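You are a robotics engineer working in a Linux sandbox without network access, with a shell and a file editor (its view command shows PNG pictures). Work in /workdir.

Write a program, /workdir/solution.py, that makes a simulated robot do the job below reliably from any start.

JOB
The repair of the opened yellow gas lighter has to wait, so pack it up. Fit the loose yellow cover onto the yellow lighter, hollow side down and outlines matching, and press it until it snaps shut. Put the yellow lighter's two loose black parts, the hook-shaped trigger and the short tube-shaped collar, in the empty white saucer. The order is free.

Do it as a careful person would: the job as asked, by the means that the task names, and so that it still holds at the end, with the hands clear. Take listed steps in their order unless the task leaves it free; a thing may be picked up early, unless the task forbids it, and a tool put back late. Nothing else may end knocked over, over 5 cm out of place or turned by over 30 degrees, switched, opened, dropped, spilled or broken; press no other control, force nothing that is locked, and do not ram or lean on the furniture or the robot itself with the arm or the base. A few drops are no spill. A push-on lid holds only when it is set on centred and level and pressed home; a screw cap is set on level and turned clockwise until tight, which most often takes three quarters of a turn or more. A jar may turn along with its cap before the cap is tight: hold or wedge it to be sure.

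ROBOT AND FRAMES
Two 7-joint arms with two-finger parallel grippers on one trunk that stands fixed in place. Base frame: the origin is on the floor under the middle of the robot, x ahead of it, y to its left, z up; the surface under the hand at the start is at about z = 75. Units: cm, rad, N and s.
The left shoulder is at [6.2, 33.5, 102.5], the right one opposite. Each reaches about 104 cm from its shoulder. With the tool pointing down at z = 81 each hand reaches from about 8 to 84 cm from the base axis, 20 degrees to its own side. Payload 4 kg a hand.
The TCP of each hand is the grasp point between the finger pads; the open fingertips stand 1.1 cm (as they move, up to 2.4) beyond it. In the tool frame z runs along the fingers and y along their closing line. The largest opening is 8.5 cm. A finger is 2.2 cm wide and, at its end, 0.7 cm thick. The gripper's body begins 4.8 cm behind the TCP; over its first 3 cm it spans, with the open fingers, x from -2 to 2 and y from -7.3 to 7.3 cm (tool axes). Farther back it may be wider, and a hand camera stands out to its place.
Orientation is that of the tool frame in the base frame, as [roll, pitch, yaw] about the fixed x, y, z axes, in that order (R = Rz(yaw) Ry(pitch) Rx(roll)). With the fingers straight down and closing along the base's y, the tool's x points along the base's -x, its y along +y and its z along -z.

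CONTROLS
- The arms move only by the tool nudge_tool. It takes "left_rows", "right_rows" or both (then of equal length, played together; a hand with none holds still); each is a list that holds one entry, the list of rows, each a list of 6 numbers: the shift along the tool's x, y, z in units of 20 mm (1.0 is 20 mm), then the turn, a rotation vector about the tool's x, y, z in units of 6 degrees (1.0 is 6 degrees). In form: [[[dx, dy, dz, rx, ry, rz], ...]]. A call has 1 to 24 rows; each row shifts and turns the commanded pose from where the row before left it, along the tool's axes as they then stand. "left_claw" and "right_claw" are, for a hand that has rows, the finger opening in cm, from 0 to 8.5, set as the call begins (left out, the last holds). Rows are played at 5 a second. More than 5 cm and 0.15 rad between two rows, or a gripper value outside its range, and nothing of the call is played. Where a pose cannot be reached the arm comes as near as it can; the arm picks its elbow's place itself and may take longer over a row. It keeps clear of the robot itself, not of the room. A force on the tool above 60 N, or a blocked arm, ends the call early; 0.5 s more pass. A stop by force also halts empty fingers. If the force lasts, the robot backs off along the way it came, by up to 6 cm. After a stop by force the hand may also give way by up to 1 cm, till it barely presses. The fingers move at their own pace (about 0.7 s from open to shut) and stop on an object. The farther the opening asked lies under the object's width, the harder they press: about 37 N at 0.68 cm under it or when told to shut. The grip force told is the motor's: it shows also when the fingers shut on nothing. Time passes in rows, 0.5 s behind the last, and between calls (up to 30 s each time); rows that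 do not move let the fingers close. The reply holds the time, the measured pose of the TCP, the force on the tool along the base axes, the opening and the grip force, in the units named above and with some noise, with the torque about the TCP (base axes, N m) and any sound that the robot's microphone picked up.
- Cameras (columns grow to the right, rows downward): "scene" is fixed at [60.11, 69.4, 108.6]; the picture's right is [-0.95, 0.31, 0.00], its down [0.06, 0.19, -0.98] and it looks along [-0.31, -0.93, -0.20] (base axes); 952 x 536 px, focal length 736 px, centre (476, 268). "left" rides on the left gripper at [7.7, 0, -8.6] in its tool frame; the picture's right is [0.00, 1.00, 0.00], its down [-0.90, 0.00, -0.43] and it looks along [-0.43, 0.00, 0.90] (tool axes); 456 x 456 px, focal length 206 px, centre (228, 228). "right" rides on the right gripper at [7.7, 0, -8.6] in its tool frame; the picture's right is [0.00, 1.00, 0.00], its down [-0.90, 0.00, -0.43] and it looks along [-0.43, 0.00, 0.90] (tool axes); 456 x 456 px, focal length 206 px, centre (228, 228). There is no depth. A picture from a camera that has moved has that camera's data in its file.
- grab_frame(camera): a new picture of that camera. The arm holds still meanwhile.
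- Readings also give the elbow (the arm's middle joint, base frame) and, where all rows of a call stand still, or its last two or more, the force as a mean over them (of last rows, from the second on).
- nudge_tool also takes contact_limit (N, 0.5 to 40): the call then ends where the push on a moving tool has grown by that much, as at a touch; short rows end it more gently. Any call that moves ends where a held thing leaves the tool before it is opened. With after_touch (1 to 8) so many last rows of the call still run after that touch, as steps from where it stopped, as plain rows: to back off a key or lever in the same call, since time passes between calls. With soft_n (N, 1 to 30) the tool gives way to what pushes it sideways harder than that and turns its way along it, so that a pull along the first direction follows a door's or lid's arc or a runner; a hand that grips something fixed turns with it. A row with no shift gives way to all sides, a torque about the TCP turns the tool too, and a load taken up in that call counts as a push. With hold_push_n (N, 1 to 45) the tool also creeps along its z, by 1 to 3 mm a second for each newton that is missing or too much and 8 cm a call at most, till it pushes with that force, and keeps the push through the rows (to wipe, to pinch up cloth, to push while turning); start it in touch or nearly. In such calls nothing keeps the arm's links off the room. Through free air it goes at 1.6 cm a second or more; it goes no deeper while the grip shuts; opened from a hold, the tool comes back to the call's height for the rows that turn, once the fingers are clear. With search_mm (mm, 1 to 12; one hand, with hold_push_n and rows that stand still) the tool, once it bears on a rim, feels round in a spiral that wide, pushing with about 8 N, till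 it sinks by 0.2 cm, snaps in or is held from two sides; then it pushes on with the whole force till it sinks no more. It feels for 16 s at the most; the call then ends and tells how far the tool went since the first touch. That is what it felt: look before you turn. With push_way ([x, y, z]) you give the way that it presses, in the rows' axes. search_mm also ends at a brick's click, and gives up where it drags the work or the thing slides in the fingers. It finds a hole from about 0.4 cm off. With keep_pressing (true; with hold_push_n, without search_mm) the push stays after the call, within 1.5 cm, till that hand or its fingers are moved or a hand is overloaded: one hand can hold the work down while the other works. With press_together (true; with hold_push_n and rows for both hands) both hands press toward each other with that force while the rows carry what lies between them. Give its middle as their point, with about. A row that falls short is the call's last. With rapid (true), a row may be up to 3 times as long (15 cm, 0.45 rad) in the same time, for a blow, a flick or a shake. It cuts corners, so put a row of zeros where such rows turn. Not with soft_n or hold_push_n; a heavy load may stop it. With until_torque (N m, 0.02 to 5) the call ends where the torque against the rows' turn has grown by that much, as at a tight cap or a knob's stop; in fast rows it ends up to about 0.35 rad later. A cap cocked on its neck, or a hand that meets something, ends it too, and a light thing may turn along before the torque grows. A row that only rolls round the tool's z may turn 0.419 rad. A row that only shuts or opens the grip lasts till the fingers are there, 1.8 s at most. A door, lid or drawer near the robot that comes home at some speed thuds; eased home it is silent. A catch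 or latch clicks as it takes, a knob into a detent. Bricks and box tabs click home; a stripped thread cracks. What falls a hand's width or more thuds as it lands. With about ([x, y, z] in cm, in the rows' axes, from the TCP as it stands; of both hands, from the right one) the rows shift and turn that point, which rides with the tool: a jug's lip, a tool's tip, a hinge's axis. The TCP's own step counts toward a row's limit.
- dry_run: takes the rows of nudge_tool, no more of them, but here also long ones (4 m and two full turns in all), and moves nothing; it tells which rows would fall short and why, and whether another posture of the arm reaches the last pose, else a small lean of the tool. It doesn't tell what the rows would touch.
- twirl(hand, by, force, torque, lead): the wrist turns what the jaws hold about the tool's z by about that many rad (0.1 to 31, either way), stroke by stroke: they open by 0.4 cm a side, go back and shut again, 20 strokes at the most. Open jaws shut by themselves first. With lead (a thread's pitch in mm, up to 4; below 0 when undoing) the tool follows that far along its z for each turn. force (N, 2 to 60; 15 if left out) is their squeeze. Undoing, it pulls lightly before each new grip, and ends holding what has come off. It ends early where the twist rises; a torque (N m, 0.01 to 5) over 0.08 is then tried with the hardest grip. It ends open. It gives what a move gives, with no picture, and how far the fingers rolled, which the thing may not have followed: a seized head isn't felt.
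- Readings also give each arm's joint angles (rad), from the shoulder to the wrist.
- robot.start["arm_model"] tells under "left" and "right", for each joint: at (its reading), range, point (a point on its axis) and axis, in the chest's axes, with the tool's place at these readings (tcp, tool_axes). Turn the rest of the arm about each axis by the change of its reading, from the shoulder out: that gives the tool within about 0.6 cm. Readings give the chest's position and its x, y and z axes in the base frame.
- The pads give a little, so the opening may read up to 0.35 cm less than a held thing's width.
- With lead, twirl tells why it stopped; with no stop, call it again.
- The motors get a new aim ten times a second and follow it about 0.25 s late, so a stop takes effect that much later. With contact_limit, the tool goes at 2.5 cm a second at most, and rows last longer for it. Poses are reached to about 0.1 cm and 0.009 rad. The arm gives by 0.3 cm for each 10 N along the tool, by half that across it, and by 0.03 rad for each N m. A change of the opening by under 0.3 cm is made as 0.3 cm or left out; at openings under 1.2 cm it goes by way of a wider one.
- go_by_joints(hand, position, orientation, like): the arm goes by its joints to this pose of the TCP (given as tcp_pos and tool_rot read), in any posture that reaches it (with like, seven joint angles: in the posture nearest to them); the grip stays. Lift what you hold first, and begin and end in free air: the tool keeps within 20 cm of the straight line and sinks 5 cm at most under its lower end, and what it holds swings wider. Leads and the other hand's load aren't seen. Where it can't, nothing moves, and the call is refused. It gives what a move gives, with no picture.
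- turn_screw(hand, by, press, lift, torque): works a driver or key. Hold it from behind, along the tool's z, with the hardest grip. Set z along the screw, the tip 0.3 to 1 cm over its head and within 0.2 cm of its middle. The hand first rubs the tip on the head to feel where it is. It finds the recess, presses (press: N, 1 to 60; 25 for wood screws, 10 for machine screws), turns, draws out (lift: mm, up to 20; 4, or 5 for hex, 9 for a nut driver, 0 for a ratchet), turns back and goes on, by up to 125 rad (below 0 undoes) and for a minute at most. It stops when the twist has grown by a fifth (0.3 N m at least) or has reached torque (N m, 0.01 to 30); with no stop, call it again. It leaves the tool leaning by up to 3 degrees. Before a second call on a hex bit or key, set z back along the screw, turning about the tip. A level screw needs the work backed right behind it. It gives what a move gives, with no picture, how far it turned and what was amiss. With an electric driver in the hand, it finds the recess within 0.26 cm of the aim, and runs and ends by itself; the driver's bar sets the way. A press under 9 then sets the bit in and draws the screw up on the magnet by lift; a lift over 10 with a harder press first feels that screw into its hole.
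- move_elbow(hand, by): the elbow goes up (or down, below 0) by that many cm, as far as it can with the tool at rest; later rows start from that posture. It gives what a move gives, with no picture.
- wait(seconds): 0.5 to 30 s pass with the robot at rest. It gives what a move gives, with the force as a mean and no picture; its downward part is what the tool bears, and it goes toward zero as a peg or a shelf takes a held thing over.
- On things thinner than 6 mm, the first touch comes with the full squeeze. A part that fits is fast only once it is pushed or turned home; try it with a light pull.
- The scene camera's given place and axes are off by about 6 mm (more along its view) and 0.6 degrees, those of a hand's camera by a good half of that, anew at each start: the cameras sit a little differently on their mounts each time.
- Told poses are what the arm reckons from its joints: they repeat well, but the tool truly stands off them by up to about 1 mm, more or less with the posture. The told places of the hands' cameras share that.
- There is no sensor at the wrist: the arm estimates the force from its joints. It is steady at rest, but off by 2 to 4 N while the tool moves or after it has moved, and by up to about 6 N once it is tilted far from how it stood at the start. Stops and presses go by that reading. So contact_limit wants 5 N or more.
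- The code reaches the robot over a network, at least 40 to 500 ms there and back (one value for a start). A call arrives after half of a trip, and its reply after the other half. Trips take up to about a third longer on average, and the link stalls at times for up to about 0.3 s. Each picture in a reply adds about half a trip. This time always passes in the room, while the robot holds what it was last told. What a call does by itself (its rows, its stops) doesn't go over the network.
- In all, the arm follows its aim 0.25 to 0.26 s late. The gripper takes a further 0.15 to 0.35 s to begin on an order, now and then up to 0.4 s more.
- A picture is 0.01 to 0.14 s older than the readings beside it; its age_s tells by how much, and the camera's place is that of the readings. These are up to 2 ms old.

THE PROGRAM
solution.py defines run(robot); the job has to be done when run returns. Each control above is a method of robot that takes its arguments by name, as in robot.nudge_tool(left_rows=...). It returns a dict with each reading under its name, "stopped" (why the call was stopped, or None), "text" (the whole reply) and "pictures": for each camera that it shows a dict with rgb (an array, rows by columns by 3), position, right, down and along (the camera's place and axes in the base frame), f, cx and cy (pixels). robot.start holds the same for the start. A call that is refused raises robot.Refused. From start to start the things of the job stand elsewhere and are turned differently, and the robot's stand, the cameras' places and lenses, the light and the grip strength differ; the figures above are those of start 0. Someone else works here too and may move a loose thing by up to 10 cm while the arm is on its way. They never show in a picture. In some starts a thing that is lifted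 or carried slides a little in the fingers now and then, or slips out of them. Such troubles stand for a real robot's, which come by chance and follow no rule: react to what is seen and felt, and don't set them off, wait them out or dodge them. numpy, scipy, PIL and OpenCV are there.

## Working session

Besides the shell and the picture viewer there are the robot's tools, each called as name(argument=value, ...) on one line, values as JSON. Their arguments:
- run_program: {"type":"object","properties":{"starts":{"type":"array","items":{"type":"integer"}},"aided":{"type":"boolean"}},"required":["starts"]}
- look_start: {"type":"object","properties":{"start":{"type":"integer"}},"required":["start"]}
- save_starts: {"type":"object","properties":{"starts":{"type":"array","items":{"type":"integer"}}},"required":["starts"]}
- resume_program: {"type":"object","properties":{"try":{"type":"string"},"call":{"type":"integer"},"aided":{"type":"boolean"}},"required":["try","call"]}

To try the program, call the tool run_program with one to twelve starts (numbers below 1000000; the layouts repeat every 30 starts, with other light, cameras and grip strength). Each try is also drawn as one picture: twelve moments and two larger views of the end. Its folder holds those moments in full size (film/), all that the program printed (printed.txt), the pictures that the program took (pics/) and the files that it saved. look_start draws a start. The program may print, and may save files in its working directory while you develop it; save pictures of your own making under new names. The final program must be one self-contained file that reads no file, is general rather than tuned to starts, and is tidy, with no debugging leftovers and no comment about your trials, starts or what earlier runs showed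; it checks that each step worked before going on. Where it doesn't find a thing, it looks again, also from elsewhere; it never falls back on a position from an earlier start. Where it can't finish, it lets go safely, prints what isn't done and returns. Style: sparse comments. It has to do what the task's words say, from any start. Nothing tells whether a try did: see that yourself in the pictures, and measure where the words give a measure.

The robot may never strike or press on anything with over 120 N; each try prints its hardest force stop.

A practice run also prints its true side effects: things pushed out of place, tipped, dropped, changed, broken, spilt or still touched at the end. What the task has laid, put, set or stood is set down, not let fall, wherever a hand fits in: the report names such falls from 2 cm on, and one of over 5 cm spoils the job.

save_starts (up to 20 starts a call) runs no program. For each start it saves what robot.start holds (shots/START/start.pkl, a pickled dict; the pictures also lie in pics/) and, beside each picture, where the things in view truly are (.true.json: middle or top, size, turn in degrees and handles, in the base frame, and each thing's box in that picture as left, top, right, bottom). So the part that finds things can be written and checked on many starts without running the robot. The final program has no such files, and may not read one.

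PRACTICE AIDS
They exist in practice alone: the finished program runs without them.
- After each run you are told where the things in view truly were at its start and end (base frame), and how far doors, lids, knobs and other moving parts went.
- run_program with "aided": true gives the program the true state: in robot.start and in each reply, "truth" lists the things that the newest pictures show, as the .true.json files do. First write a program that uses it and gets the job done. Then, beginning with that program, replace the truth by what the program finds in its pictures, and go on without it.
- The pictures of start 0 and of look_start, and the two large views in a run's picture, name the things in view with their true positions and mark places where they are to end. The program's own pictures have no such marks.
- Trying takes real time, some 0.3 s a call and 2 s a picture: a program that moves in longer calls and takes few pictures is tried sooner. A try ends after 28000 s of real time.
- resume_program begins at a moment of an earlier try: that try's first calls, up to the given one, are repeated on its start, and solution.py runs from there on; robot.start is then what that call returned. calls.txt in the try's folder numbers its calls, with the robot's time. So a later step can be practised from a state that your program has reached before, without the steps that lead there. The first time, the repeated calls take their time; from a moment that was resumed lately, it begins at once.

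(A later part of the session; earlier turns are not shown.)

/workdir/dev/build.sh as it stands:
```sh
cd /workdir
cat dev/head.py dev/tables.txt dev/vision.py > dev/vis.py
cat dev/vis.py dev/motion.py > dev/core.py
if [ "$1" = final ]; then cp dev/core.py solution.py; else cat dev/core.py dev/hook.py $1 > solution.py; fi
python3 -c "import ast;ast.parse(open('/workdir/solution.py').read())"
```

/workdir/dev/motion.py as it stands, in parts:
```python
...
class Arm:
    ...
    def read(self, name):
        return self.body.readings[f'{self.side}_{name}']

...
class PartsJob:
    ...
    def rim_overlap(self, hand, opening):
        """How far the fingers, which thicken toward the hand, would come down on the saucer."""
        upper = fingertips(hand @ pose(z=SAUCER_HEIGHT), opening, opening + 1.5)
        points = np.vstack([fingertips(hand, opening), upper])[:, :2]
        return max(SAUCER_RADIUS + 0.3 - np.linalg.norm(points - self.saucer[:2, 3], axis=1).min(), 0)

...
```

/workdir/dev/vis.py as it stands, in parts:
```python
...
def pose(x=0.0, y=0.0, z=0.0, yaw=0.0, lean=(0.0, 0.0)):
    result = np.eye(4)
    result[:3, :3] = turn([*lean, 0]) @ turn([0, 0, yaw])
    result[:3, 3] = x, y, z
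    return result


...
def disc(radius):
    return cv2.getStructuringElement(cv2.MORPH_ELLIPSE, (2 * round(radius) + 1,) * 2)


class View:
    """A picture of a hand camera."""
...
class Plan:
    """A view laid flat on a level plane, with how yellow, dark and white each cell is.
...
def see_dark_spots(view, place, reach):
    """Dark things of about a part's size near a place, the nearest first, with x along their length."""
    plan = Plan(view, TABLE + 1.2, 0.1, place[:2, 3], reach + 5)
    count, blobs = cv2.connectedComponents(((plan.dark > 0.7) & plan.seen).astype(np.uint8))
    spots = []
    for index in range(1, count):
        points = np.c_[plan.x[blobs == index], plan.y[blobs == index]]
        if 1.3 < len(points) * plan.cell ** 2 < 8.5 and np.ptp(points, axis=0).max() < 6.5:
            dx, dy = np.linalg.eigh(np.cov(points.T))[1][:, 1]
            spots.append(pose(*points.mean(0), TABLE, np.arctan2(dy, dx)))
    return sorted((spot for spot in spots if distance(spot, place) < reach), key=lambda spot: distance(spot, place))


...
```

```bash
cd /workdir; ls runs/070_start2 runs/070_start2/film; tail -32 runs/070_start2/trace.txt | cut -c1-220; cat dev/strip.py
```

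```text
runs/070_start2:
calls.txt
film
film.png
pics
printed.txt
solution.py
trace.txt

runs/070_start2/film:
00_0s.png
01_18s.png
02_29s.png
03_50s.png
04_72s.png
05_88s.png
06_102s.png
07_122s.png
08_149s.png
09_178s.png
10_202s.png
11_234s.png
parked left [-0.319, 0.005, 0.211, 1.908, -0.002, 1.23, 0.524] <32.00 48.00 103.00 y0.0 l0.0,0.0>
go (right <35.00 -33.00 105.00 y-34.4 l0.0,0.0> 8.50)  -> True t211 z104.95 o8.53 g0 F[-0.4, -0.8, -0.6]    J[-0.85 -0.02 -0.81  1.87 -0.02  1.29 -0.55] E[  4. -32. 145.]
look 34 <35.08 -33.00 104.90 y-34.4 l0.2,-0.3>
go (right <35.00 -25.00 105.00 y-34.4 l0.0,0.0> 8.50)  -> True t212 z105.05 o8.53 g0 F[0.5, 1.0, -2.0]    J[-0.68  0.03 -0.95  1.83  0.02  1.3  -0.88] E[  6. -34. 145.]
look 35 <34.98 -25.03 105.04 y-34.4 l-0.0,0.3>
go (right <51.00 -17.00 105.00 y-35.6 l0.0,-17.2> 8.50)  -> True t214 z105.06 o8.53 g0 F[-0.4, -0.1, -0.5]    J[-0.26  0.34 -0.91  1.62  0.48  1.09 -1.37] E[ 19. -37. 142.]
look 36 <51.04 -17.06 105.08 y-35.8 l0.1,-17.3>
go (right <51.00 -9.00 105.00 y-35.6 l0.0,-17.2> 8.50)  -> True t215 z104.94 o8.53 g0 F[-1.2, 0.0, -2.3]    J[ 0.01  0.43 -0.87  1.51  0.59  1.18 -1.58] E[ 23. -34. 141.]
look 37 <50.99 -9.02 104.93 y-35.8 l0.1,-17.2>
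see_parts (#33 collar [36.01  4.36] 32)  -> ((0.72 <24.86 -11.29 75.85 y0.0 l0.0,0.0>)) 
see_parts (#32 collar [36.01  4.36] 32)  -> ((0.69 <24.86 -11.44 75.85 y0.0 l0.0,0.0>)) 
see_parts (#35 collar [ 36.03 -33.71] 32)  -> ((0.73 <25.18 -11.86 75.85 y12.0 l0.0,0.0>) (0.48 <31.03 -33.16 75.85 y24.0 l0.0,0.0>)) 
see_parts (#34 collar [ 36.03 -33.71] 32)  -> ((0.74 <25.18 -12.01 75.85 y12.0 l0.0,0.0>) (0.50 <31.03 -33.16 75.85 y144.0 l0.0,0.0>)) 
see_parts (#37 collar [ 53.39 -17.78] 32)  -> ((0.75 <30.69 -33.58 75.85 y42.0 l0.0,0.0>)) 
see_parts (#36 collar [ 53.39 -17.78] 32)  -> ((0.80 <30.54 -33.43 75.85 y18.0 l0.0,0.0>)) 
go (right <26.54 -33.44 102.00 y0.2 l0.0,0.0> 8.50)  -> True t223 z102.10 o8.53 g0 F[0.9, 0.5, -1.7]    J[-0.57 -0.24 -0.4   2.13 -0.1   1.24  0.22] E[ -3. -28. 143.]
look 38 <26.48 -33.45 102.07 y0.4 l0.0,-0.2>
see_parts (#38 collar [ 30.54 -33.43] 10)  -> () 
go (right <22.53 -15.01 102.00 y48.6 l0.0,0.0> 8.50)  -> True t225 z101.97 o8.53 g0 F[-1.0, 0.0, -1.2]    J[-0.25 -0.17 -0.89  2.03 -0.14  1.23  0.26] E[ -1. -32. 144.]
look 39 <22.50 -15.02 101.96 y48.6 l-0.4,0.3>
see_parts (#39 collar [ 25.18 -12.01] 10)  -> ((0.62 <24.78 -11.36 75.85 y0.0 l0.0,0.0>)) 
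go (right <24.78 -11.36 82.50 y0.0 l0.0,0.0> 8.50)  -> True t228 z82.51 o8.53 g0 F[0.1, -1.0, -0.6]    J[ 0.52  0.4  -0.42  2.32  0.35  0.47 -1.23] E[ 20. -25. 141.]
look 40 <24.98 -11.26 82.48 y-0.1 l0.3,-0.0>
confirm_parts (#40 collar [ 24.78 -11.36])  -> (() #) 
go (right <22.20 -14.43 90.00 y50.0 l0.0,0.0> 8.50)  -> True t231 z90.06 o8.53 g0 F[0.4, 0.9, -2.9]    J[ 0.09  0.15 -0.84  2.31  0.17  0.74 -0.17] E[ 12. -33. 144.]
look 41 <22.02 -14.45 90.05 y50.1 l-0.1,-0.1>
confirm_parts (#41 collar [ 24.78 -11.36])  -> (() #) 
find ( collar)  -> None 
go (right <27.12 -33.11 95.00 y1.1 l0.0,0.0> 8.50)  -> True t234 z94.97 o8.53 g0 F[0.3, 0.8, -0.9]    J[-0.42 -0.1  -0.36  2.29 -0.04  0.95  0.11] E[  2. -32. 144.]
look 42 <27.33 -33.10 94.94 y1.2 l0.1,0.1>
see_dark_spots (#42 <31.12 -33.04 75.00 y-10.9 l0.0,0.0> 15)  -> () 
tip_over ( collar)  -> False 
import sys,glob,json,cv2,numpy as np
rows=[]
for d in sys.argv[1:]:
    ps=[p for p in sorted(glob.glob(f'/workdir/runs/{d}/pics/*.png')) if not p.split('/')[-1].startswith('000')]
    ts=[]
    for p in ps:
        j=json.load(open(p[:-3]+'json'))
        if j['position'][2]>102: continue
        t=cv2.resize(cv2.imread(p)[20:380,48:408],(150,150),interpolation=cv2.INTER_AREA); cv2.putText(t,d.split('start')[1]+':'+p.split('/')[-1][:5],(2,12),0,0.42,(0,0,255),1); ts.append(t)
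    while len(ts)%11: ts.append(0*ts[0])
    rows+=[np.hstack(ts[i:i+11]) for i in range(0,len(ts),11)]
cv2.imwrite('/workdir/dev/v.png',np.vstack(rows))
```

```bash
cd /workdir; grep -n "^pick\|^find\|^push_clear" runs/070_start4/trace.txt | cut -c1-260
```

```text
41:find ( collar)  -> ((4.15 0 right <68.51 -11.26 77.40 y0.0 l0.0,0.0> 3.30 <68.51 -11.26 75.50 y0.0 l0.0,0.0>) <68.51 -11.26 75.85 y0.0 l0.0,0.0> #) 
48:pick ( (4.15 0 right <68.51 -11.26 77.40 y0.0 l0.0,0.0> 3.30 <68.51 -11.26 75.50 y0.0 l0.0,0.0>))  -> True 
59:find ( collar)  -> ((24.64 23.24 right <34.35 -54.76 77.39 y-120.5 l10.9,1.7> 3.30 <34.23 -54.52 75.50 y60.0 l0.0,0.0>) <34.23 -54.52 75.85 y60.0 l0.0,0.0> #) 
65:push_clear ( <34.23 -54.52 75.85 y60.0 l0.0,0.0> # right)  -> None 
76:find ( collar)  -> ((0.26 0 right <41.25 -55.89 77.40 y-108.0 l0.0,0.0> 3.30 <41.25 -55.89 75.50 y72.0 l0.0,0.0>) <41.25 -55.89 75.85 y72.0 l0.0,0.0> #) 
83:pick ( (0.26 0 right <41.25 -55.89 77.40 y-108.0 l0.0,0.0> 3.30 <41.25 -55.89 75.50 y72.0 l0.0,0.0>))  -> True 
97:find ( collar)  -> ((0.07 0 right <42.42 -47.19 77.40 y-24.0 l0.0,0.0> 3.30 <42.42 -47.19 75.50 y156.0 l0.0,0.0>) <42.42 -47.19 75.85 y156.0 l0.0,0.0> #) 
104:pick ( (0.07 0 right <42.42 -47.19 77.40 y-24.0 l0.0,0.0> 3.30 <42.42 -47.19 75.50 y156.0 l0.0,0.0>))  -> True 
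115:find ( collar)  -> ((7.11 5.40 right <33.43 -54.58 77.40 y-96.0 l0.0,0.0> 4.90 <33.43 -54.58 75.50 y-96.0 l0.0,0.0>) <33.43 -54.58 75.85 y174.0 l0.0,0.0> #) 
121:push_clear ( <33.43 -54.58 75.85 y174.0 l0.0,0.0> # right)  -> None 
132:find ( collar)  -> ((0.13 0 right <40.83 -54.39 77.40 y-6.0 l0.0,0.0> 3.30 <40.83 -54.39 75.50 y174.0 l0.0,0.0>) <40.83 -54.39 75.85 y174.0 l0.0,0.0> #) 
139:pick ( (0.13 0 right <40.83 -54.39 77.40 y-6.0 l0.0,0.0> 3.30 <40.83 -54.39 75.50 y174.0 l0.0,0.0>))  -> True 
150:find ( collar)  -> ((7.71 7.30 right <37.73 -53.04 77.40 y-18.0 l2.7,8.2> 3.30 <37.59 -53.00 75.50 y162.0 l0.0,0.0>) <37.59 -53.00 75.85 y162.0 l0.0,0.0> #) 
156:push_clear ( <37.59 -53.00 75.85 y162.0 l0.0,0.0> # right)  -> None 
167:find ( collar)  -> ((0.10 0 right <34.59 -59.03 77.40 y-30.0 l0.0,0.0> 3.30 <34.59 -59.03 75.50 y150.0 l0.0,0.0>) <34.59 -59.03 75.85 y150.0 l0.0,0.0> #) 
174:pick ( (0.10 0 right <34.59 -59.03 77.40 y-30.0 l0.0,0.0> 3.30 <34.59 -59.03 75.50 y150.0 l0.0,0.0>))  -> True 
185:find ( collar)  -> ((1.71 0 right <35.33 -54.49 77.40 y-90.0 l0.0,0.0> 4.90 <35.33 -54.49 75.50 y-90.0 l0.0,0.0>) <35.33 -54.49 75.85 y180.0 l0.0,0.0> #) 
192:pick ( (1.71 0 right <35.33 -54.49 77.40 y-90.0 l0.0,0.0> 4.90 <35.33 -54.49 75.50 y-90.0 l0.0,0.0>))  -> True 
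203:find ( collar)  -> ((0.17 0 right <40.64 -42.28 77.40 y-6.0 l0.0,0.0> 3.30 <40.64 -42.28 75.50 y174.0 l0.0,0.0>) <40.64 -42.28 75.85 y174.0 l0.0,0.0> #) 
210:pick ( (0.17 0 right <40.64 -42.28 77.40 y-6.0 l0.0,0.0> 3.30 <40.64 -42.28 75.50 y174.0 l0.0,0.0>))  -> True 
```

```bash
cd /workdir; sed -n 176,194p runs/070_start4/trace.txt | cut -c1-200; ls runs/070_start2/pics | tail -12; ls runs/070_start4/pics | tail -24; ls runs/070_start2/*.pkl
```

```text
set_claw (right 2.60)  -> None t244 z80.14 o2.59 g0 F[0.5, -0.6, 0.3]    J[-1.    0.59 -0.5   2.1   0.53  0.56  0.22] E[ 18. -53. 138.]
go (right <35.03 -54.49 82.50 y5.4 l0.0,0.0>)  -> True t245 z82.45 o2.59 g0 F[0.1, -0.5, -1.2]    J[-1.04  0.55 -0.55  2.09  0.48  0.63  0.26] E[ 16. -52. 139.]
go (right <27.85 -43.87 91.00 y-25.6 l0.0,0.0> 8.50)  -> True t247 z90.90 o8.51 g0 F[0.1, -0.1, -0.7]    J[-1.07  0.09 -0.64  2.3   0.08  0.76 -0.06] E[  7. -36. 144.]
look 27 <27.98 -44.02 90.92 y-25.4 l-0.0,-0.0>
see_saucers (#27 [ 31.45 -45.59] 12 0.65)  -> ((1.00 <31.45 -45.59 77.00 y0.0 l0.0,0.0>)) 
parts_in_saucer (#27 <31.45 -45.59 77.00 y0.0 l0.0,0.0>)  -> set() 
go (right <35.03 -54.49 82.50 y-84.6 l0.0,0.0> 8.50)  -> True t250 z82.55 o8.51 g0 F[0.8, 0.5, 0.8]    J[-0.83  0.49 -0.25  2.1   0.21  0.58 -1.05] E[ 19. -48. 140.]
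look 28 <34.94 -54.57 82.56 y-84.9 l0.2,0.0>
confirm_parts (#28 collar [ 35.03 -54.49])  -> ((<35.33 -54.49 75.85 y180.0 l0.0,0.0>) #) 
find ( collar)  -> ((1.71 0 right <35.33 -54.49 77.40 y-90.0 l0.0,0.0> 4.90 <35.33 -54.49 75.50 y-90.0 l0.0,0.0>) <35.33 -54.49 75.85 y180.0 l0.0,0.0> #) 
go (right <35.33 -54.49 82.50 y-90.0 l0.0,0.0>) {'claw': '4.90'} -> True t253 z82.42 o4.93 g0 F[-1.1, 0.8, 0.7]    J[-0.8   0.49 -0.22  2.09  0.19  0.58 -1.12] E[ 19. -48. 140.]
go (right <35.33 -54.49 79.11 y-90.0 l0.0,0.0>)  -> True t254 z79.10 o4.93 g0 F[0.7, 0.2, 2.0]   lig[38.1, 0.5, 75.7]/0.0/0 cov[37.5, 13.7, 75.5]/-90.0/0 J[-0.77  0.57 -0.18  2.12  0.21  0.47 -1.14] E
go (right <35.33 -54.49 76.31 y-90.0 l0.0,0.0>) {'step': '0.14', 'contact_limit': '5.00'} -> False t258 z77.17 o4.93 g0 F[0.4, 0.4, 2.7] the force on the tool changed by  lig[38.1, 0.5, 75.7]/0.0/0 co
go (right <35.33 -54.49 77.48 y-90.0 l0.0,0.0>)  -> True t259 z77.52 o4.96 g0 F[-0.8, 1.9, 0.1]   lig[38.1, 0.5, 75.7]/0.0/0 cov[37.5, 13.7, 75.5]/-90.0/0 J[-0.75  0.61 -0.16  2.12  0.22  0.43 -1.15] 
set_claw (right 0)  -> None t262 z77.54 o3.20 g39 F[0.1, 0.1, 2.0]   lig[38.1, 0.5, 75.7]/0.0/0 cov[37.5, 13.7, 75.5]/-90.0/0 J[-0.74  0.61 -0.15  2.13  0.22  0.42 -1.16] E[ 23. -50. 137.]
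go (right <35.33 -54.49 80.89 y-90.0 l0.0,0.0>) {'step': '1'} -> True t263 z80.92 o3.20 g38 F[-1.0, -0.4, -0.1]    J[-0.77  0.53 -0.18  2.1   0.19  0.53 -1.13] E[ 21. -48. 139.]
pick ( (1.71 0 right <35.33 -54.49 77.40 y-90.0 l0.0,0.0> 4.90 <35.33 -54.49 75.50 y-90.0 l0.0,0.0>))  -> True 
go (right <40.74 -42.98 80.29 y-58.7 l0.0,0.0>) {'step': '3'} -> True t265 z80.29 o3.20 g38 F[0.3, 0.2, 0.2]    J[-0.5   0.56 -0.31  2.11  0.33  0.52 -1.07] E[ 25. -44. 138.]
set_claw (right 4.20)  -> None t267 z80.27 o4.19 g0 F[-0.3, 0.1, 0.9]    J[-0.51  0.56 -0.31  2.11  0.33  0.52 -1.07] E[ 25. -44. 138.]
162_right.json
162_right.png
164_right.json
164_right.png
166_right.json
166_right.png
169_right.json
169_right.png
171_right.json
171_right.png
173_right.json
173_right.png
145_right.json
145_right.png
147_right.json
147_right.png
153_right.json
153_right.png
157_right.json
157_right.png
162_right.json
162_right.png
164_right.json
164_right.png
170_right.json
170_right.png
174_right.json
174_right.png
178_right.json
178_right.png
181_right.json
181_right.png
186_right.json
186_right.png
191_right.json
191_right.pngls: cannot access 'runs/070_start2/*.pkl': No such file or directory
```

```bash
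cd /workdir; python3 - <<'E'
import cv2,numpy as np,glob
a=sorted(glob.glob('runs/070_start2/pics/*_right.png'))
b=sorted(glob.glob('runs/070_start4/pics/*_right.png'))
print(a[-16:]); print(b[-12:])
ims=[a[-1],a[-4],a[-5]]+['runs/070_start4/pics/%s_right.png'%n for n in (157,162,164)]
t=[cv2.resize(cv2.imread(p)[60:380,68:388],(480,480),interpolation=cv2.INTER_CUBIC) for p in ims]
cv2.imwrite('dev/v.png',np.vstack([np.hstack(t[:3]),np.hstack(t[3:])]))
E
grep -n "" runs/070_start4/calls.txt | sed -n 155,176p | cut -c1-140
```

```text
['runs/070_start2/pics/116_right.png', 'runs/070_start2/pics/121_right.png', 'runs/070_start2/pics/126_right.png', 'runs/070_start2/pics/138_right.png', 'runs/070_start2/pics/140_right.png', 'runs/070_start2/pics/142_right.png', 'runs/070_start2/pics/144_right.png', 'runs/070_start2/pics/155_right.png', 'runs/070_start2/pics/157_right.png', 'runs/070_start2/pics/160_right.png', 'runs/070_start2/pics/162_right.png', 'runs/070_start2/pics/164_right.png', 'runs/070_start2/pics/166_right.png', 'runs/070_start2/pics/169_right.png', 'runs/070_start2/pics/171_right.png', 'runs/070_start2/pics/173_right.png']
['runs/070_start4/pics/145_right.png', 'runs/070_start4/pics/147_right.png', 'runs/070_start4/pics/153_right.png', 'runs/070_start4/pics/157_right.png', 'runs/070_start4/pics/162_right.png', 'runs/070_start4/pics/164_right.png', 'runs/070_start4/pics/170_right.png', 'runs/070_start4/pics/174_right.png', 'runs/070_start4/pics/178_right.png', 'runs/070_start4/pics/181_right.png', 'runs/070_start4/pics/186_right.png', 'runs/070_start4/pics/191_right.png']
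155:155 282.2 s nudge_tool
156:156 282.4 s grab_frame
157:157 284.9 s nudge_tool
158:158 286.4 s nudge_tool
159:159 291.1 s nudge_tool
160:160 291.3 s grab_frame
161:161 293.6 s nudge_tool
162:162 294.7 s nudge_tool
```

View /workdir/dev/v.png

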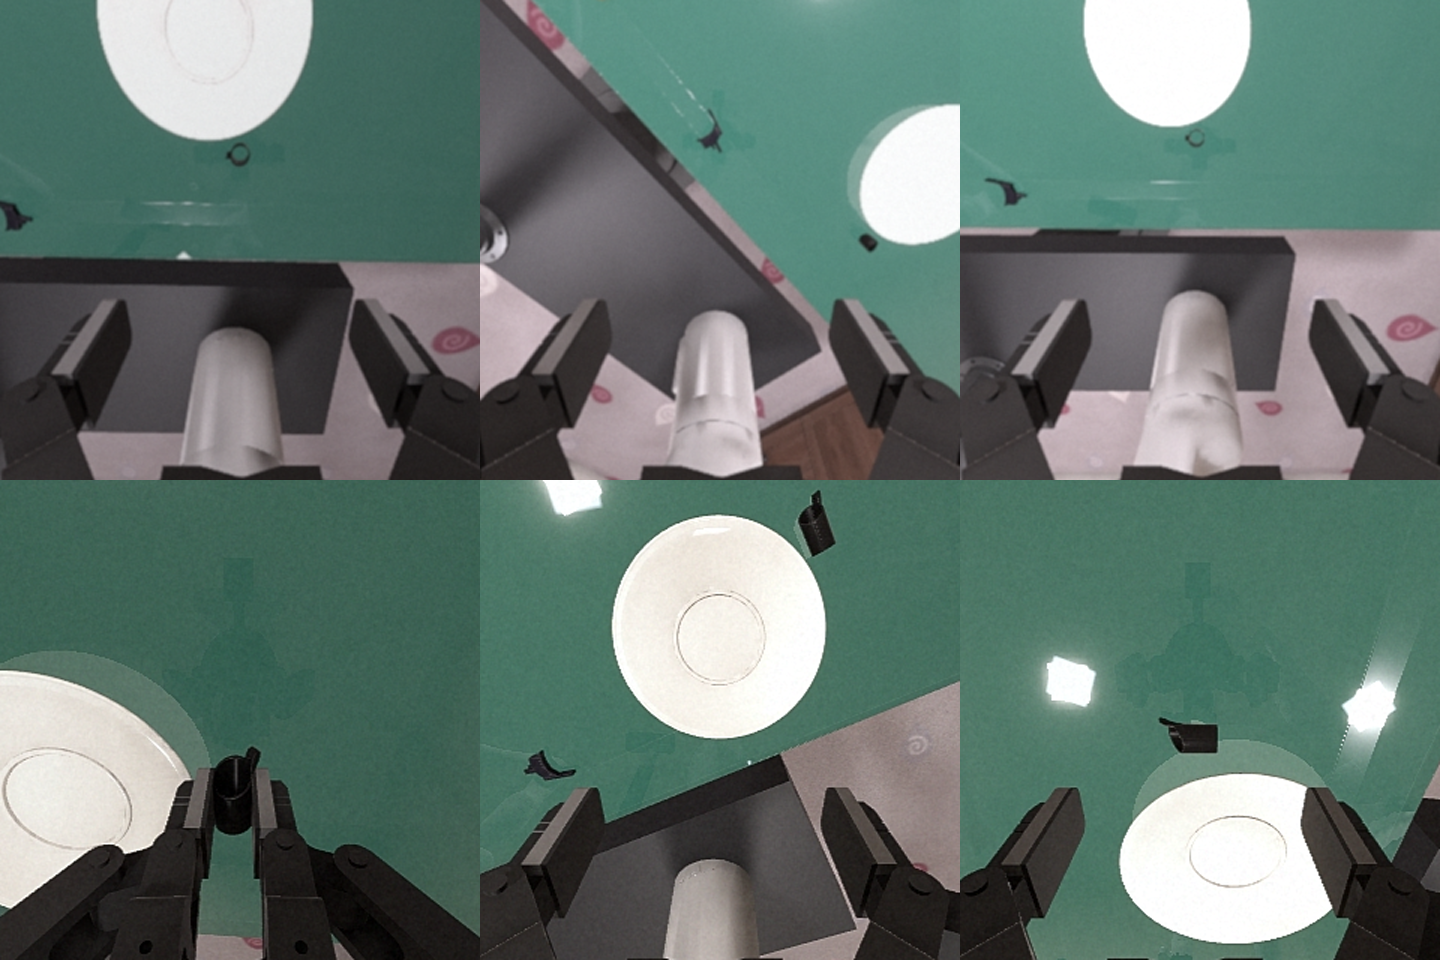

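```bash
cd /workdir; python3 - <<'E'
import re
s=open('dev/vision.py').read()
old="""    count, blobs = cv2.connectedComponents(((plan.dark > 0.7) & plan.seen).astype(np.uint8))
    spots = []
"""
new="""    # Seen from its end, the collar is only a thin ring.
    filled = cv2.morphologyEx(((plan.dark > 0.6) & plan.seen).astype(np.uint8), cv2.MORPH_CLOSE, disc(0.8 / plan.cell))
    count, blobs = cv2.connectedComponents(filled)
    spots = []
"""
assert old in s
open('dev/vision.py','w').write(s.replace(old,new))
s=open('dev/motion.py').read()
s=s.replace("SAUCER_RADIUS + 0.3 - np","SAUCER_RADIUS + 0.7 - np")
open('dev/motion.py','w').write(s)
E
sh dev/build.sh dev/x13a.py; cat runs/070_start2/pics/173_right.json; cat > dev/t21.py <<'E'
import sys,json,cv2,numpy as np
sys.path.insert(0,'/workdir/dev')
from vis import *
def load(p,o=8.5):
    j=json.load(open(p[:-3]+'json')); j['rgb']=cv2.imread(p)[...,::-1]; return View(j,o)
for n in (173,169,166):
    v=load(f'/workdir/runs/070_start2/pics/{n}_right.png')
    print(n,[s[:2,3].round(1) for s in see_dark_spots(v,pose(31,-33,75),15)])
    pl=Plan(v,76.2,0.1,np.array([31,-33]),4)
    cv2.imwrite(f'/workdir/dev/v{n}.png',cv2.resize((pl.dark*255).astype(np.uint8),(400,400),interpolation=0))
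E
python3 dev/t21.py
```

```text
{"position": [34.96, -33.03, 103.49], "right": [0.0208, -0.9998, -0.0011], "down": [-0.9021, -0.0192, 0.4311], "along": [-0.431, -0.008, -0.9023], "f": 206.0, "cx": 228.0, "cy": 228.0, "age_s": 0.035}173 [array([ 31., -33.])]
169 []
166 [array([ 31. , -32.8])]
```

run_program(starts=[2,4,8], aided=true)

```text
start 2: the program ran to its end; ended at 295 s after 182 calls; force stops 0; side effects: none; picture: runs/071_start2/film.png
truly, at the start (base frame, cm): gas lighter middle [38.1, 5.5, 75.7], turned 0.0 degrees; lighter trigger middle [24.5, -11.2, 75.4], turned -25.0 degrees; parts saucer middle [39.4, -30.6, 76.0], turned -164.0 degrees; lighter collar middle [69.0, -6.6, 75.9], turned -174.0 degrees; lighter cover middle [37.5, 18.7, 75.5], turned -90.0 degrees; tape roll middle [62.2, 29.5, 76.3], turned -70.0 degrees; lace mat middle [65.0, 5.0, 75.0], its own corners [[52.6, 22.3, 75.0], [52.6, -12.4, 75.0], [77.4, -12.4, 75.0], [77.4, 22.3, 75.0]], 100% lying open; nozzle insulator middle [58.7, -0.5, 75.4], turned -62.0 degrees; ignition wire middle [35.5, 5.8, 76.1]; gas hose middle [34.8, 5.5, 75.6]; yellow lighter igniter button middle [32.7, 6.1, 75.9], slid to -0.0 (shut 0.0, open 0.4); yellow lighter gas lever middle [31.6, 5.1, 76.1], slid to -0.0 (shut 0.0, open 0.4); yellow lighter flame lever middle [30.7, 3.8, 75.9], turned to 0.0 degrees (shut -14.0, open 14.0); small screwdriver middle [62.5, -5.7, 75.8], turned 51.0 degrees; case screw middle [71.6, 0.4, 75.2], turned -117.0 degrees; spare slide catch middle [76.0, 7.4, 75.3], turned 16.0 degrees
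truly, at the end (base frame, cm): gas lighter middle [38.1, 5.5, 75.7], turned 0.0 degrees; lighter trigger middle [24.5, -11.2, 75.4], turned -25.0 degrees; parts saucer middle [39.4, -30.6, 76.0], turned -164.0 degrees; lighter collar middle [47.9, -25.2, 75.7], turned 126.0 degrees; small screwdriver middle [62.5, -5.7, 75.8], turned 51.0 degrees; nozzle insulator middle [58.7, -0.5, 75.4], turned -62.0 degrees; ignition wire middle [35.5, 5.8, 76.1]; yellow lighter flame lever middle [30.7, 3.8, 75.9], turned to 0.0 degrees (shut -14.0, open 14.0); candle snuffer middle [53.6, -56.7, 76.6], turned -78.0 degrees; yellow lighter gas lever middle [31.6, 5.1, 76.1], slid to -0.0 (shut 0.0, open 0.4); pliers middle [54.8, 51.2, 75.8], turned -22.0 degrees; case screw middle [71.6, 0.4, 75.2], turned -117.0 degrees; lace mat middle [65.0, 5.0, 75.0], its own corners [[52.6, 22.3, 75.0], [52.6, -12.4, 75.0], [77.4, -12.4, 75.0], [77.4, 22.3, 75.0]], 100% lying open; butane can middle [75.0, -48.0, 82.8], turned 110.0 degrees; tweezers middle [55.5, 42.6, 75.4], turned -8.0 degrees; tweezer arm middle [55.0, 43.1, 75.4], turned to -0.0 degrees (shut 0.0, open 4.0)
truly, parts that move: yellow lighter igniter button slides from 0 (shut) to 4 (open) mm: -0 at the start, -0 to -0 on the way, -0 at the end; yellow lighter gas lever slides from 0 (shut) to 4 (open) mm: -0 at the start, -0 to -0 on the way, -0 at the end; yellow lighter flame lever turns from -14 (shut) to 14 (open) degrees: 0 at the start, 0 to 0 on the way, 0 at the end; tweezer arm turns from 0 (shut) to 4 (open) degrees: -0 at the start, -0 to -0 on the way, -0 at the end
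r37.9 PICKr3.3 <39.84 -30.58 77.00 y0.0 l0.0,0.0>
r10.9 PICKr3.3 <39.69 -30.43 77.00 y0.0 l0.0,0.0>
r9.1 push(1.8) r12.5 PICKr3.3 <39.69 -30.43 77.00 y0.0 l0.0,0.0>
r12.7 PICKr3.3 <39.69 -30.43 77.00 y0.0 l0.0,0.0>
r11.0 push(0.2) r12.6 PICKr3.3 <39.69 -30.43 77.00 y0.0 l0.0,0.0>
r9.1 push(9.9) r12.7 PICKr3.3 <39.69 -30.43 77.00 y0.0 l0.0,0.0>
r9.9 push(11.9) r10.2 PICKr4.9 <39.69 -30.43 77.00 y0.0 l0.0,0.0>

start 4: the program ran to its end; ended at 288 s after 162 calls; force stops 0; side effects: none; picture: runs/071_start4/film.png
truly, at the start (base frame, cm): gas lighter middle [38.1, 0.5, 75.7], turned 0.0 degrees; lighter trigger middle [28.1, -27.2, 75.4], turned 154.0 degrees; parts saucer middle [31.4, -46.0, 76.0], turned 32.0 degrees; lighter collar middle [69.0, -11.6, 75.9], turned -174.0 degrees; ignition wire middle [35.5, 0.8, 76.1]; gas hose middle [34.8, 0.5, 75.6]; yellow lighter gas lever middle [31.6, 0.1, 76.1], slid to -0.0 (shut 0.0, open 0.4); yellow lighter flame lever middle [30.7, -1.2, 75.9], turned to 0.0 degrees (shut -14.0, open 14.0); lighter cover middle [37.5, 13.7, 75.5], turned -90.0 degrees; nozzle insulator middle [58.7, -5.5, 75.4], turned -62.0 degrees; small screwdriver middle [62.5, -10.7, 75.8], turned 51.0 degrees; can cap middle [75.0, -53.0, 91.1], turned 110.0 degrees; lace mat middle [65.0, 0.0, 75.0], its own corners [[52.6, 17.3, 75.0], [52.6, -17.4, 75.0], [77.4, -17.4, 75.0], [77.4, 17.3, 75.0]], 100% lying open; spare screw middle [61.5, 16.4, 75.2], turned -133.0 degrees; candle snuffer middle [53.6, -61.7, 76.6], turned -78.0 degrees
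truly, at the end (base frame, cm): gas lighter middle [38.1, 0.5, 75.7], turned 0.0 degrees; lighter trigger middle [28.1, -27.2, 75.4], turned 154.0 degrees; parts saucer middle [31.4, -46.0, 76.0], turned 32.0 degrees; lighter collar middle [40.6, -41.8, 75.7], turned -75.0 degrees; candle snuffer middle [53.6, -61.7, 76.6], turned -78.0 degrees; sponge middle [63.0, -66.0, 76.6]; pliers middle [54.8, 46.2, 75.8], turned -22.0 degrees; small screwdriver middle [62.5, -10.7, 75.8], turned 51.0 degrees; butane can middle [75.0, -53.0, 82.8], turned 110.0 degrees; tweezers middle [55.5, 37.6, 75.4], turned -8.0 degrees; tweezer arm middle [55.0, 38.1, 75.4], turned to -0.0 degrees (shut 0.0, open 4.0); can cap middle [75.0, -53.0, 91.1], turned 110.0 degrees; nozzle insulator middle [58.7, -5.5, 75.4], turned -62.0 degrees; ignition wire middle [35.5, 0.8, 76.1]; lighter cover middle [37.5, 13.7, 75.5], turned -90.0 degrees
truly, parts that move: yellow lighter gas lever slides from 0 (shut) to 4 (open) mm: -0 at the start, -0 to -0 on the way, -0 at the end; yellow lighter flame lever turns from -14 (shut) to 14 (open) degrees: 0 at the start, 0 to 0 on the way, 0 at the end; tweezer arm turns from 0 (shut) to 4 (open) degrees: -0 at the start, -0 to -0 on the way, -0 at the end
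r50.6 PICKr3.3 <31.47 -45.76 77.00 y0.0 l0.0,0.0>
r9.5 push(17.0) r11.5 PICKr3.3 <31.47 -45.76 77.00 y0.0 l0.0,0.0>
r10.1 PICKr3.3 <31.47 -45.61 77.00 y0.0 l0.0,0.0>
r11.6 PICKr3.3 <31.47 -45.61 77.00 y0.0 l0.0,0.0>
r9.2 push(8.0) r11.9 PICKr3.3 <31.47 -45.76 77.00 y0.0 l0.0,0.0>
r10.3 push(2.8) r15.0 PICKr3.3 <31.47 -45.61 77.00 y0.0 l0.0,0.0>
r9.6 PICKr4.9 <31.47 -45.76 77.00 y0.0 l0.0,0.0>

start 8: the program ran to its end; ended at 948 s after 590 calls; force stops 0; side effects: none; picture: runs/071_start8/film.png
truly, at the start (base frame, cm): gas lighter middle [49.0, 1.9, 75.7], turned 45.0 degrees; lighter trigger middle [31.7, -5.4, 75.4], turned 126.0 degrees; parts saucer middle [49.2, -28.7, 76.0], turned 57.0 degrees; lighter collar middle [74.0, -1.6, 75.9], turned -174.0 degrees; lighter cover middle [42.5, 23.7, 75.5], turned -90.0 degrees; tape roll middle [67.2, 34.5, 76.3], turned -70.0 degrees; yellow lighter flame lever middle [44.9, -4.6, 75.9], turned to 0.0 degrees (shut -14.0, open 14.0); yellow lighter gas lever middle [44.6, -3.0, 76.1], slid to -0.0 (shut 0.0, open 0.4); lace mat middle [70.0, 10.0, 75.0], its own corners [[57.6, 27.3, 75.0], [57.6, -7.4, 75.0], [82.4, -7.4, 75.0], [82.4, 27.3, 75.0]], 100% lying open; nozzle insulator middle [63.7, 4.5, 75.4], turned -62.0 degrees; tweezers middle [60.5, 47.6, 75.4], turned -8.0 degrees; tweezer arm middle [60.0, 48.1, 75.4], turned to -0.0 degrees (shut 0.0, open 4.0); yellow lighter igniter button middle [44.7, -1.5, 75.9], slid to -0.0 (shut 0.0, open 0.4); gas hose middle [46.6, -0.5, 75.6]; ignition wire middle [46.9, 0.3, 76.1]; tape tile middle [73.5, 42.5, 75.1], turned -82.0 degrees
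truly, at the end (base frame, cm): gas lighter middle [49.0, 1.9, 75.7], turned 45.0 degrees; lighter trigger middle [31.7, -5.4, 75.4], turned 126.0 degrees; parts saucer middle [49.2, -28.7, 76.0], turned 57.0 degrees; lighter collar middle [41.8, -27.2, 75.8], turned 95.0 degrees; yellow lighter flame lever middle [44.9, -4.6, 75.9], turned to 0.0 degrees (shut -14.0, open 14.0); yellow lighter gas lever middle [44.6, -3.0, 76.1], slid to -0.0 (shut 0.0, open 0.4); gas hose middle [46.6, -0.5, 75.6]; ignition wire middle [46.9, 0.3, 76.1]; candle snuffer middle [58.6, -51.7, 76.6], turned -78.0 degrees; small screwdriver middle [67.5, -0.7, 75.8], turned 51.0 degrees; lighter cover middle [42.5, 23.7, 75.5], turned -90.0 degrees; tweezers middle [60.5, 47.6, 75.4], turned -8.0 degrees; pliers middle [59.8, 56.2, 75.8], turned -22.0 degrees; tweezer arm middle [60.0, 48.1, 75.4], turned to -0.0 degrees (shut 0.0, open 4.0); nozzle insulator middle [63.7, 4.5, 75.4], turned -62.0 degrees; sponge middle [68.0, -56.0, 76.6]
truly, parts that move: yellow lighter flame lever turns from -14 (shut) to 14 (open) degrees: 0 at the start, 0 to 0 on the way, 0 at the end; yellow lighter gas lever slides from 0 (shut) to 4 (open) mm: -0 at the start, -0 to -0 on the way, -0 at the end; tweezer arm turns from 0 (shut) to 4 (open) degrees: -0 at the start, -0 to -0 on the way, -0 at the end; yellow lighter igniter button slides from 0 (shut) to 4 (open) mm: -0 at the start, -0 to -0 on the way, -0 at the end
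r36.7 PICKr3.3 <49.11 -29.22 77.00 y0.0 l0.0,0.0>
r9.2 push(26.9) r12.9 PICKr3.3 <49.11 -29.22 77.00 y0.0 l0.0,0.0>
r10.6 PICKr3.3 <48.96 -29.22 77.00 y0.0 l0.0,0.0>
r9.1 push(9.4) r12.4 PICKr3.3 <48.96 -29.22 77.00 y0.0 l0.0,0.0>
r8.8 push(18.0) r12.9 PICKr3.3 <48.96 -29.22 77.00 y0.0 l0.0,0.0>
r8.3 push(21.3) notfound tipped notfound tipped notfound tipped notfound tipped notfound tipped <48.96 -29.22 77.00 y0.0 l0.0,0.0>
```

```bash
cd /workdir; n=$(grep -n "^push_clear" runs/071_start8/trace.txt | tail -1 | cut -d: -f1); sed -n "$((n-14)),$((n+14))p" runs/071_start8/trace.txt | cut -c1-190; grep "see_dark\|tip_over" runs/071_start8/trace.txt | cut -c1-200 | head -12; ls runs/071_start8/pics/*.png | sed 's/.*\///' | tr '\n' ' ' | cut -c1-900
```

```text
look 33 <39.88 -25.30 82.46 y-75.2 l-14.5,-11.2>
confirm_parts (#33 collar [ 40.27 -25.64])  -> ((<40.67 -28.04 75.85 y102.0 l0.0,0.0>) #) 
go (right <40.67 -28.04 82.50 y12.0 l0.0,0.0> 8.50)  -> True t234 z82.47 o8.52 g0 F[0.4, -0.8, 0.8]    J[-0.28  0.54 -0.57  2.12  0.49  0.62 -0.42] E[ 26. -40. 139.]
look 34 <40.84 -28.08 82.47 y12.0 l0.1,-0.2>
confirm_parts (#34 collar [ 40.67 -28.04])  -> (() #) 
go (right <36.72 -28.67 90.00 y9.0 l0.0,0.0> 8.50)  -> True t236 z90.08 o8.52 g0 F[1.2, -1.1, -0.8]    J[-0.44  0.29 -0.71  2.13  0.27  0.8  -0.28] E[ 16. -39. 143.]
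look 35 <36.69 -28.65 90.04 y8.9 l-0.2,-0.0>
confirm_parts (#35 collar [ 40.67 -28.04])  -> ((<40.67 -28.34 75.85 y96.0 l0.0,0.0>) #) 
find ( collar)  -> ((23.39 21.27 right <40.67 -28.34 77.40 y6.0 l0.0,0.0> 4.90 <40.67 -28.34 75.50 y-174.0 l0.0,0.0>) <40.67 -28.34 75.85 y96.0 l0.0,0.0> #) 
go (right <39.72 -32.24 82.50 y0.0 l0.0,0.0> 0)  -> True t239 z82.41 o0.00 g32 F[-0.2, -1.0, 0.3]    J[-0.36  0.5  -0.5   2.16  0.43  0.58 -0.46] E[ 24. -40. 139.]
go (right <39.72 -32.24 79.82 y0.0 l0.0,0.0>)  -> True t240 z79.82 o0.00 g31 F[-0.4, -0.4, 0.5]   lig[49.0, 1.9, 75.7]/45.0/0 cov[42.5, 23.7, 75.5]/-90.0/0 J[-0.32  0.56 -0.46  2.19  0.51  0
go (right <39.72 -32.24 77.62 y0.0 l0.0,0.0>) {'step': '0.20', 'contact_limit': '5.00'} -> True t243 z77.69 o0.00 g31 F[0.4, -0.6, 1.3]   lig[49.0, 1.9, 75.7]/45.0/0 cov[42.5, 23.7, 75.5]/-9
go (right <39.72 -23.24 77.62 y0.0 l0.0,0.0>) {'step': '0.40', 'contact_limit': '8'} -> True t249 z77.69 o0.00 g32 F[0.2, -1.9, -1.0]   lig[49.0, 1.9, 75.7]/45.0/0 cov[42.5, 23.7, 75.5]/-90.
go (right <39.72 -23.24 82.50 y0.0 l0.0,0.0>)  -> True t250 z82.60 o0.00 g31 F[0.0, -0.9, 0.4]    J[-0.09  0.52 -0.5   2.12  0.42  0.6  -0.7 ] E[ 26. -35. 139.]
push_clear ( <40.67 -28.34 75.85 y96.0 l0.0,0.0> # right)  -> None 
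go (right <44.98 -29.62 91.00 y5.7 l0.0,0.0> 8.50)  -> True t251 z90.96 o8.52 g0 F[-0.3, -1.1, -0.4]    J[-0.37  0.44 -0.62  1.88  0.3   0.93 -0.28] E[ 22. -40. 141.]
look 36 <45.01 -29.70 90.97 y5.8 l-0.0,0.2>
see_saucers (#36 [ 48.96 -29.22] 12 0.65)  -> ((0.99 <48.96 -29.22 77.00 y0.0 l0.0,0.0>)) 
parts_in_saucer (#36 <48.96 -29.22 77.00 y0.0 l0.0,0.0>)  -> set() 
go (right <39.72 -23.24 82.50 y0.0 l0.0,0.0> 8.50)  -> True t252 z82.48 o8.52 g0 F[0.6, -1.2, 1.2]    J[-0.07  0.52 -0.48  2.12  0.41  0.59 -0.69] E[ 26. -35. 139.]
look 37 <39.70 -23.16 82.51 y0.1 l0.1,-0.1>
confirm_parts (#37 collar [ 39.72 -23.24])  -> (() #) 
go (right <35.89 -24.41 90.00 y17.0 l0.0,0.0> 8.50)  -> True t255 z90.06 o8.52 g0 F[0.0, -0.9, -0.9]    J[-0.33  0.31 -0.74  2.13  0.28  0.8  -0.29] E[ 17. -38. 143.]
look 38 <35.92 -24.41 90.03 y17.0 l-0.1,0.0>
confirm_parts (#38 collar [ 39.72 -23.24])  -> (() #) 
go (right <35.92 -24.41 92.00 y17.0 l-0.1,0.0>)  -> True t257 z92.02 o8.52 g0 F[0.8, -2.6, -1.4]    J[-0.35  0.26 -0.76  2.1   0.24  0.87 -0.25] E[ 16. -37. 143.]
go (right <32.00 -48.00 103.00 y0.0 l0.0,0.0>)  -> True t259 z102.90 o8.52 g0 F[0.6, -1.0, -0.2]    J[-0.94  0.02 -0.41  1.9   0.01  1.22  0.52] E[  6. -34. 145.]
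parked right [-0.937, 0.021, -0.414, 1.901, 0.007, 1.222, 0.524] <32.00 -48.00 103.00 y0.0 l0.0,0.0>
go (left <35.00 23.00 105.00 y34.4 l0.0,0.0> 8.50)  -> True t262 z105.10 o8.52 g0 F[-0.4, 0.4, 1.1]    J[ 0.01  0.03 -0.34  1.81  0.02  1.31 -0.96] E[  7.  34. 144.]
see_dark_spots (#67 <39.72 -23.24 75.00 y0.0 l0.0,0.0> 15)  -> (<41.31 -27.04 75.00 y78.7 l0.0,0.0>) 
see_dark_spots (#68 <41.31 -27.04 75.00 y78.7 l0.0,0.0> 2)  -> (<41.34 -27.01 75.00 y79.4 l0.0,0.0>) 
tip_over ( collar)  -> True 
see_dark_spots (#100 <39.72 -23.24 75.00 y0.0 l0.0,0.0> 15)  -> (<41.33 -27.04 75.00 y79.5 l0.0,0.0>) 
see_dark_spots (#101 <41.33 -27.04 75.00 y79.5 l0.0,0.0> 2)  -> (<41.27 -26.99 75.00 y81.3 l0.0,0.0>) 
tip_over ( collar)  -> True 
see_dark_spots (#133 <39.72 -23.24 75.00 y0.0 l0.0,0.0> 15)  -> (<41.34 -26.98 75.00 y80.0 l0.0,0.0>) 
see_dark_spots (#134 <41.34 -26.98 75.00 y80.0 l0.0,0.0> 2)  -> (<41.32 -27.00 75.00 y80.5 l0.0,0.0>) 
tip_over ( collar)  -> True 
see_dark_spots (#166 <39.72 -23.24 75.00 y0.0 l0.0,0.0> 15)  -> (<41.33 -26.98 75.00 y78.7 l0.0,0.0>) 
see_dark_spots (#167 <41.33 -26.98 75.00 y78.7 l0.0,0.0> 2)  -> (<41.31 -26.93 75.00 y80.3 l0.0,0.0>) 
tip_over ( collar)  -> True 
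000_left.png 000_right.png 000_scene.png 008_left.png 010_left.png 015_right.png 017_right.png 020_right.png 022_right.png 024_right.png 027_right.png 032_right.png 034_right.png 037_right.png 039_right.png 046_right.png 051_right.png 055_right.png 058_right.png 060_right.png 069_right.png 071_right.png 074_right.png 080_right.png 084_right.png 089_right.png 092_right.png 098_right.png 102_right.png 107_right.png 109_right.png 112_right.png 120_right.png 122_right.png 125_right.png 130_right.png 135_right.png 140_right.png 142_right.png 144_right.png 152_right.png 154_right.png 157_right.png 162_right.png 167_right.png 171_right.png 174_right.png 176_right.png 178_right.png 186_right.png 188_right.png 190_right.png 195_left.png 197_left.png 201_right.png 204_right.png 206_right.png 208_right.png 210_right.png 212_right.png 215_right.png 217_right.png 221_left.png 223_left.png 228_right.p
```

```bash
cd /workdir; python3 - <<'E'
import cv2,numpy as np
ns=[171,174,176,178,186,188,190,204]
t=[]
for n in ns:
    im=cv2.resize(cv2.imread('runs/071_start8/pics/%03d_right.png'%n)[60:380,68:388],(400,400),interpolation=cv2.INTER_CUBIC)
    cv2.putText(im,str(n),(4,18),0,0.6,(0,0,255),2); t.append(im)
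cv2.imwrite('dev/v.png',np.vstack([np.hstack(t[:4]),np.hstack(t[4:])]))
E
```

```text
(no output)
```

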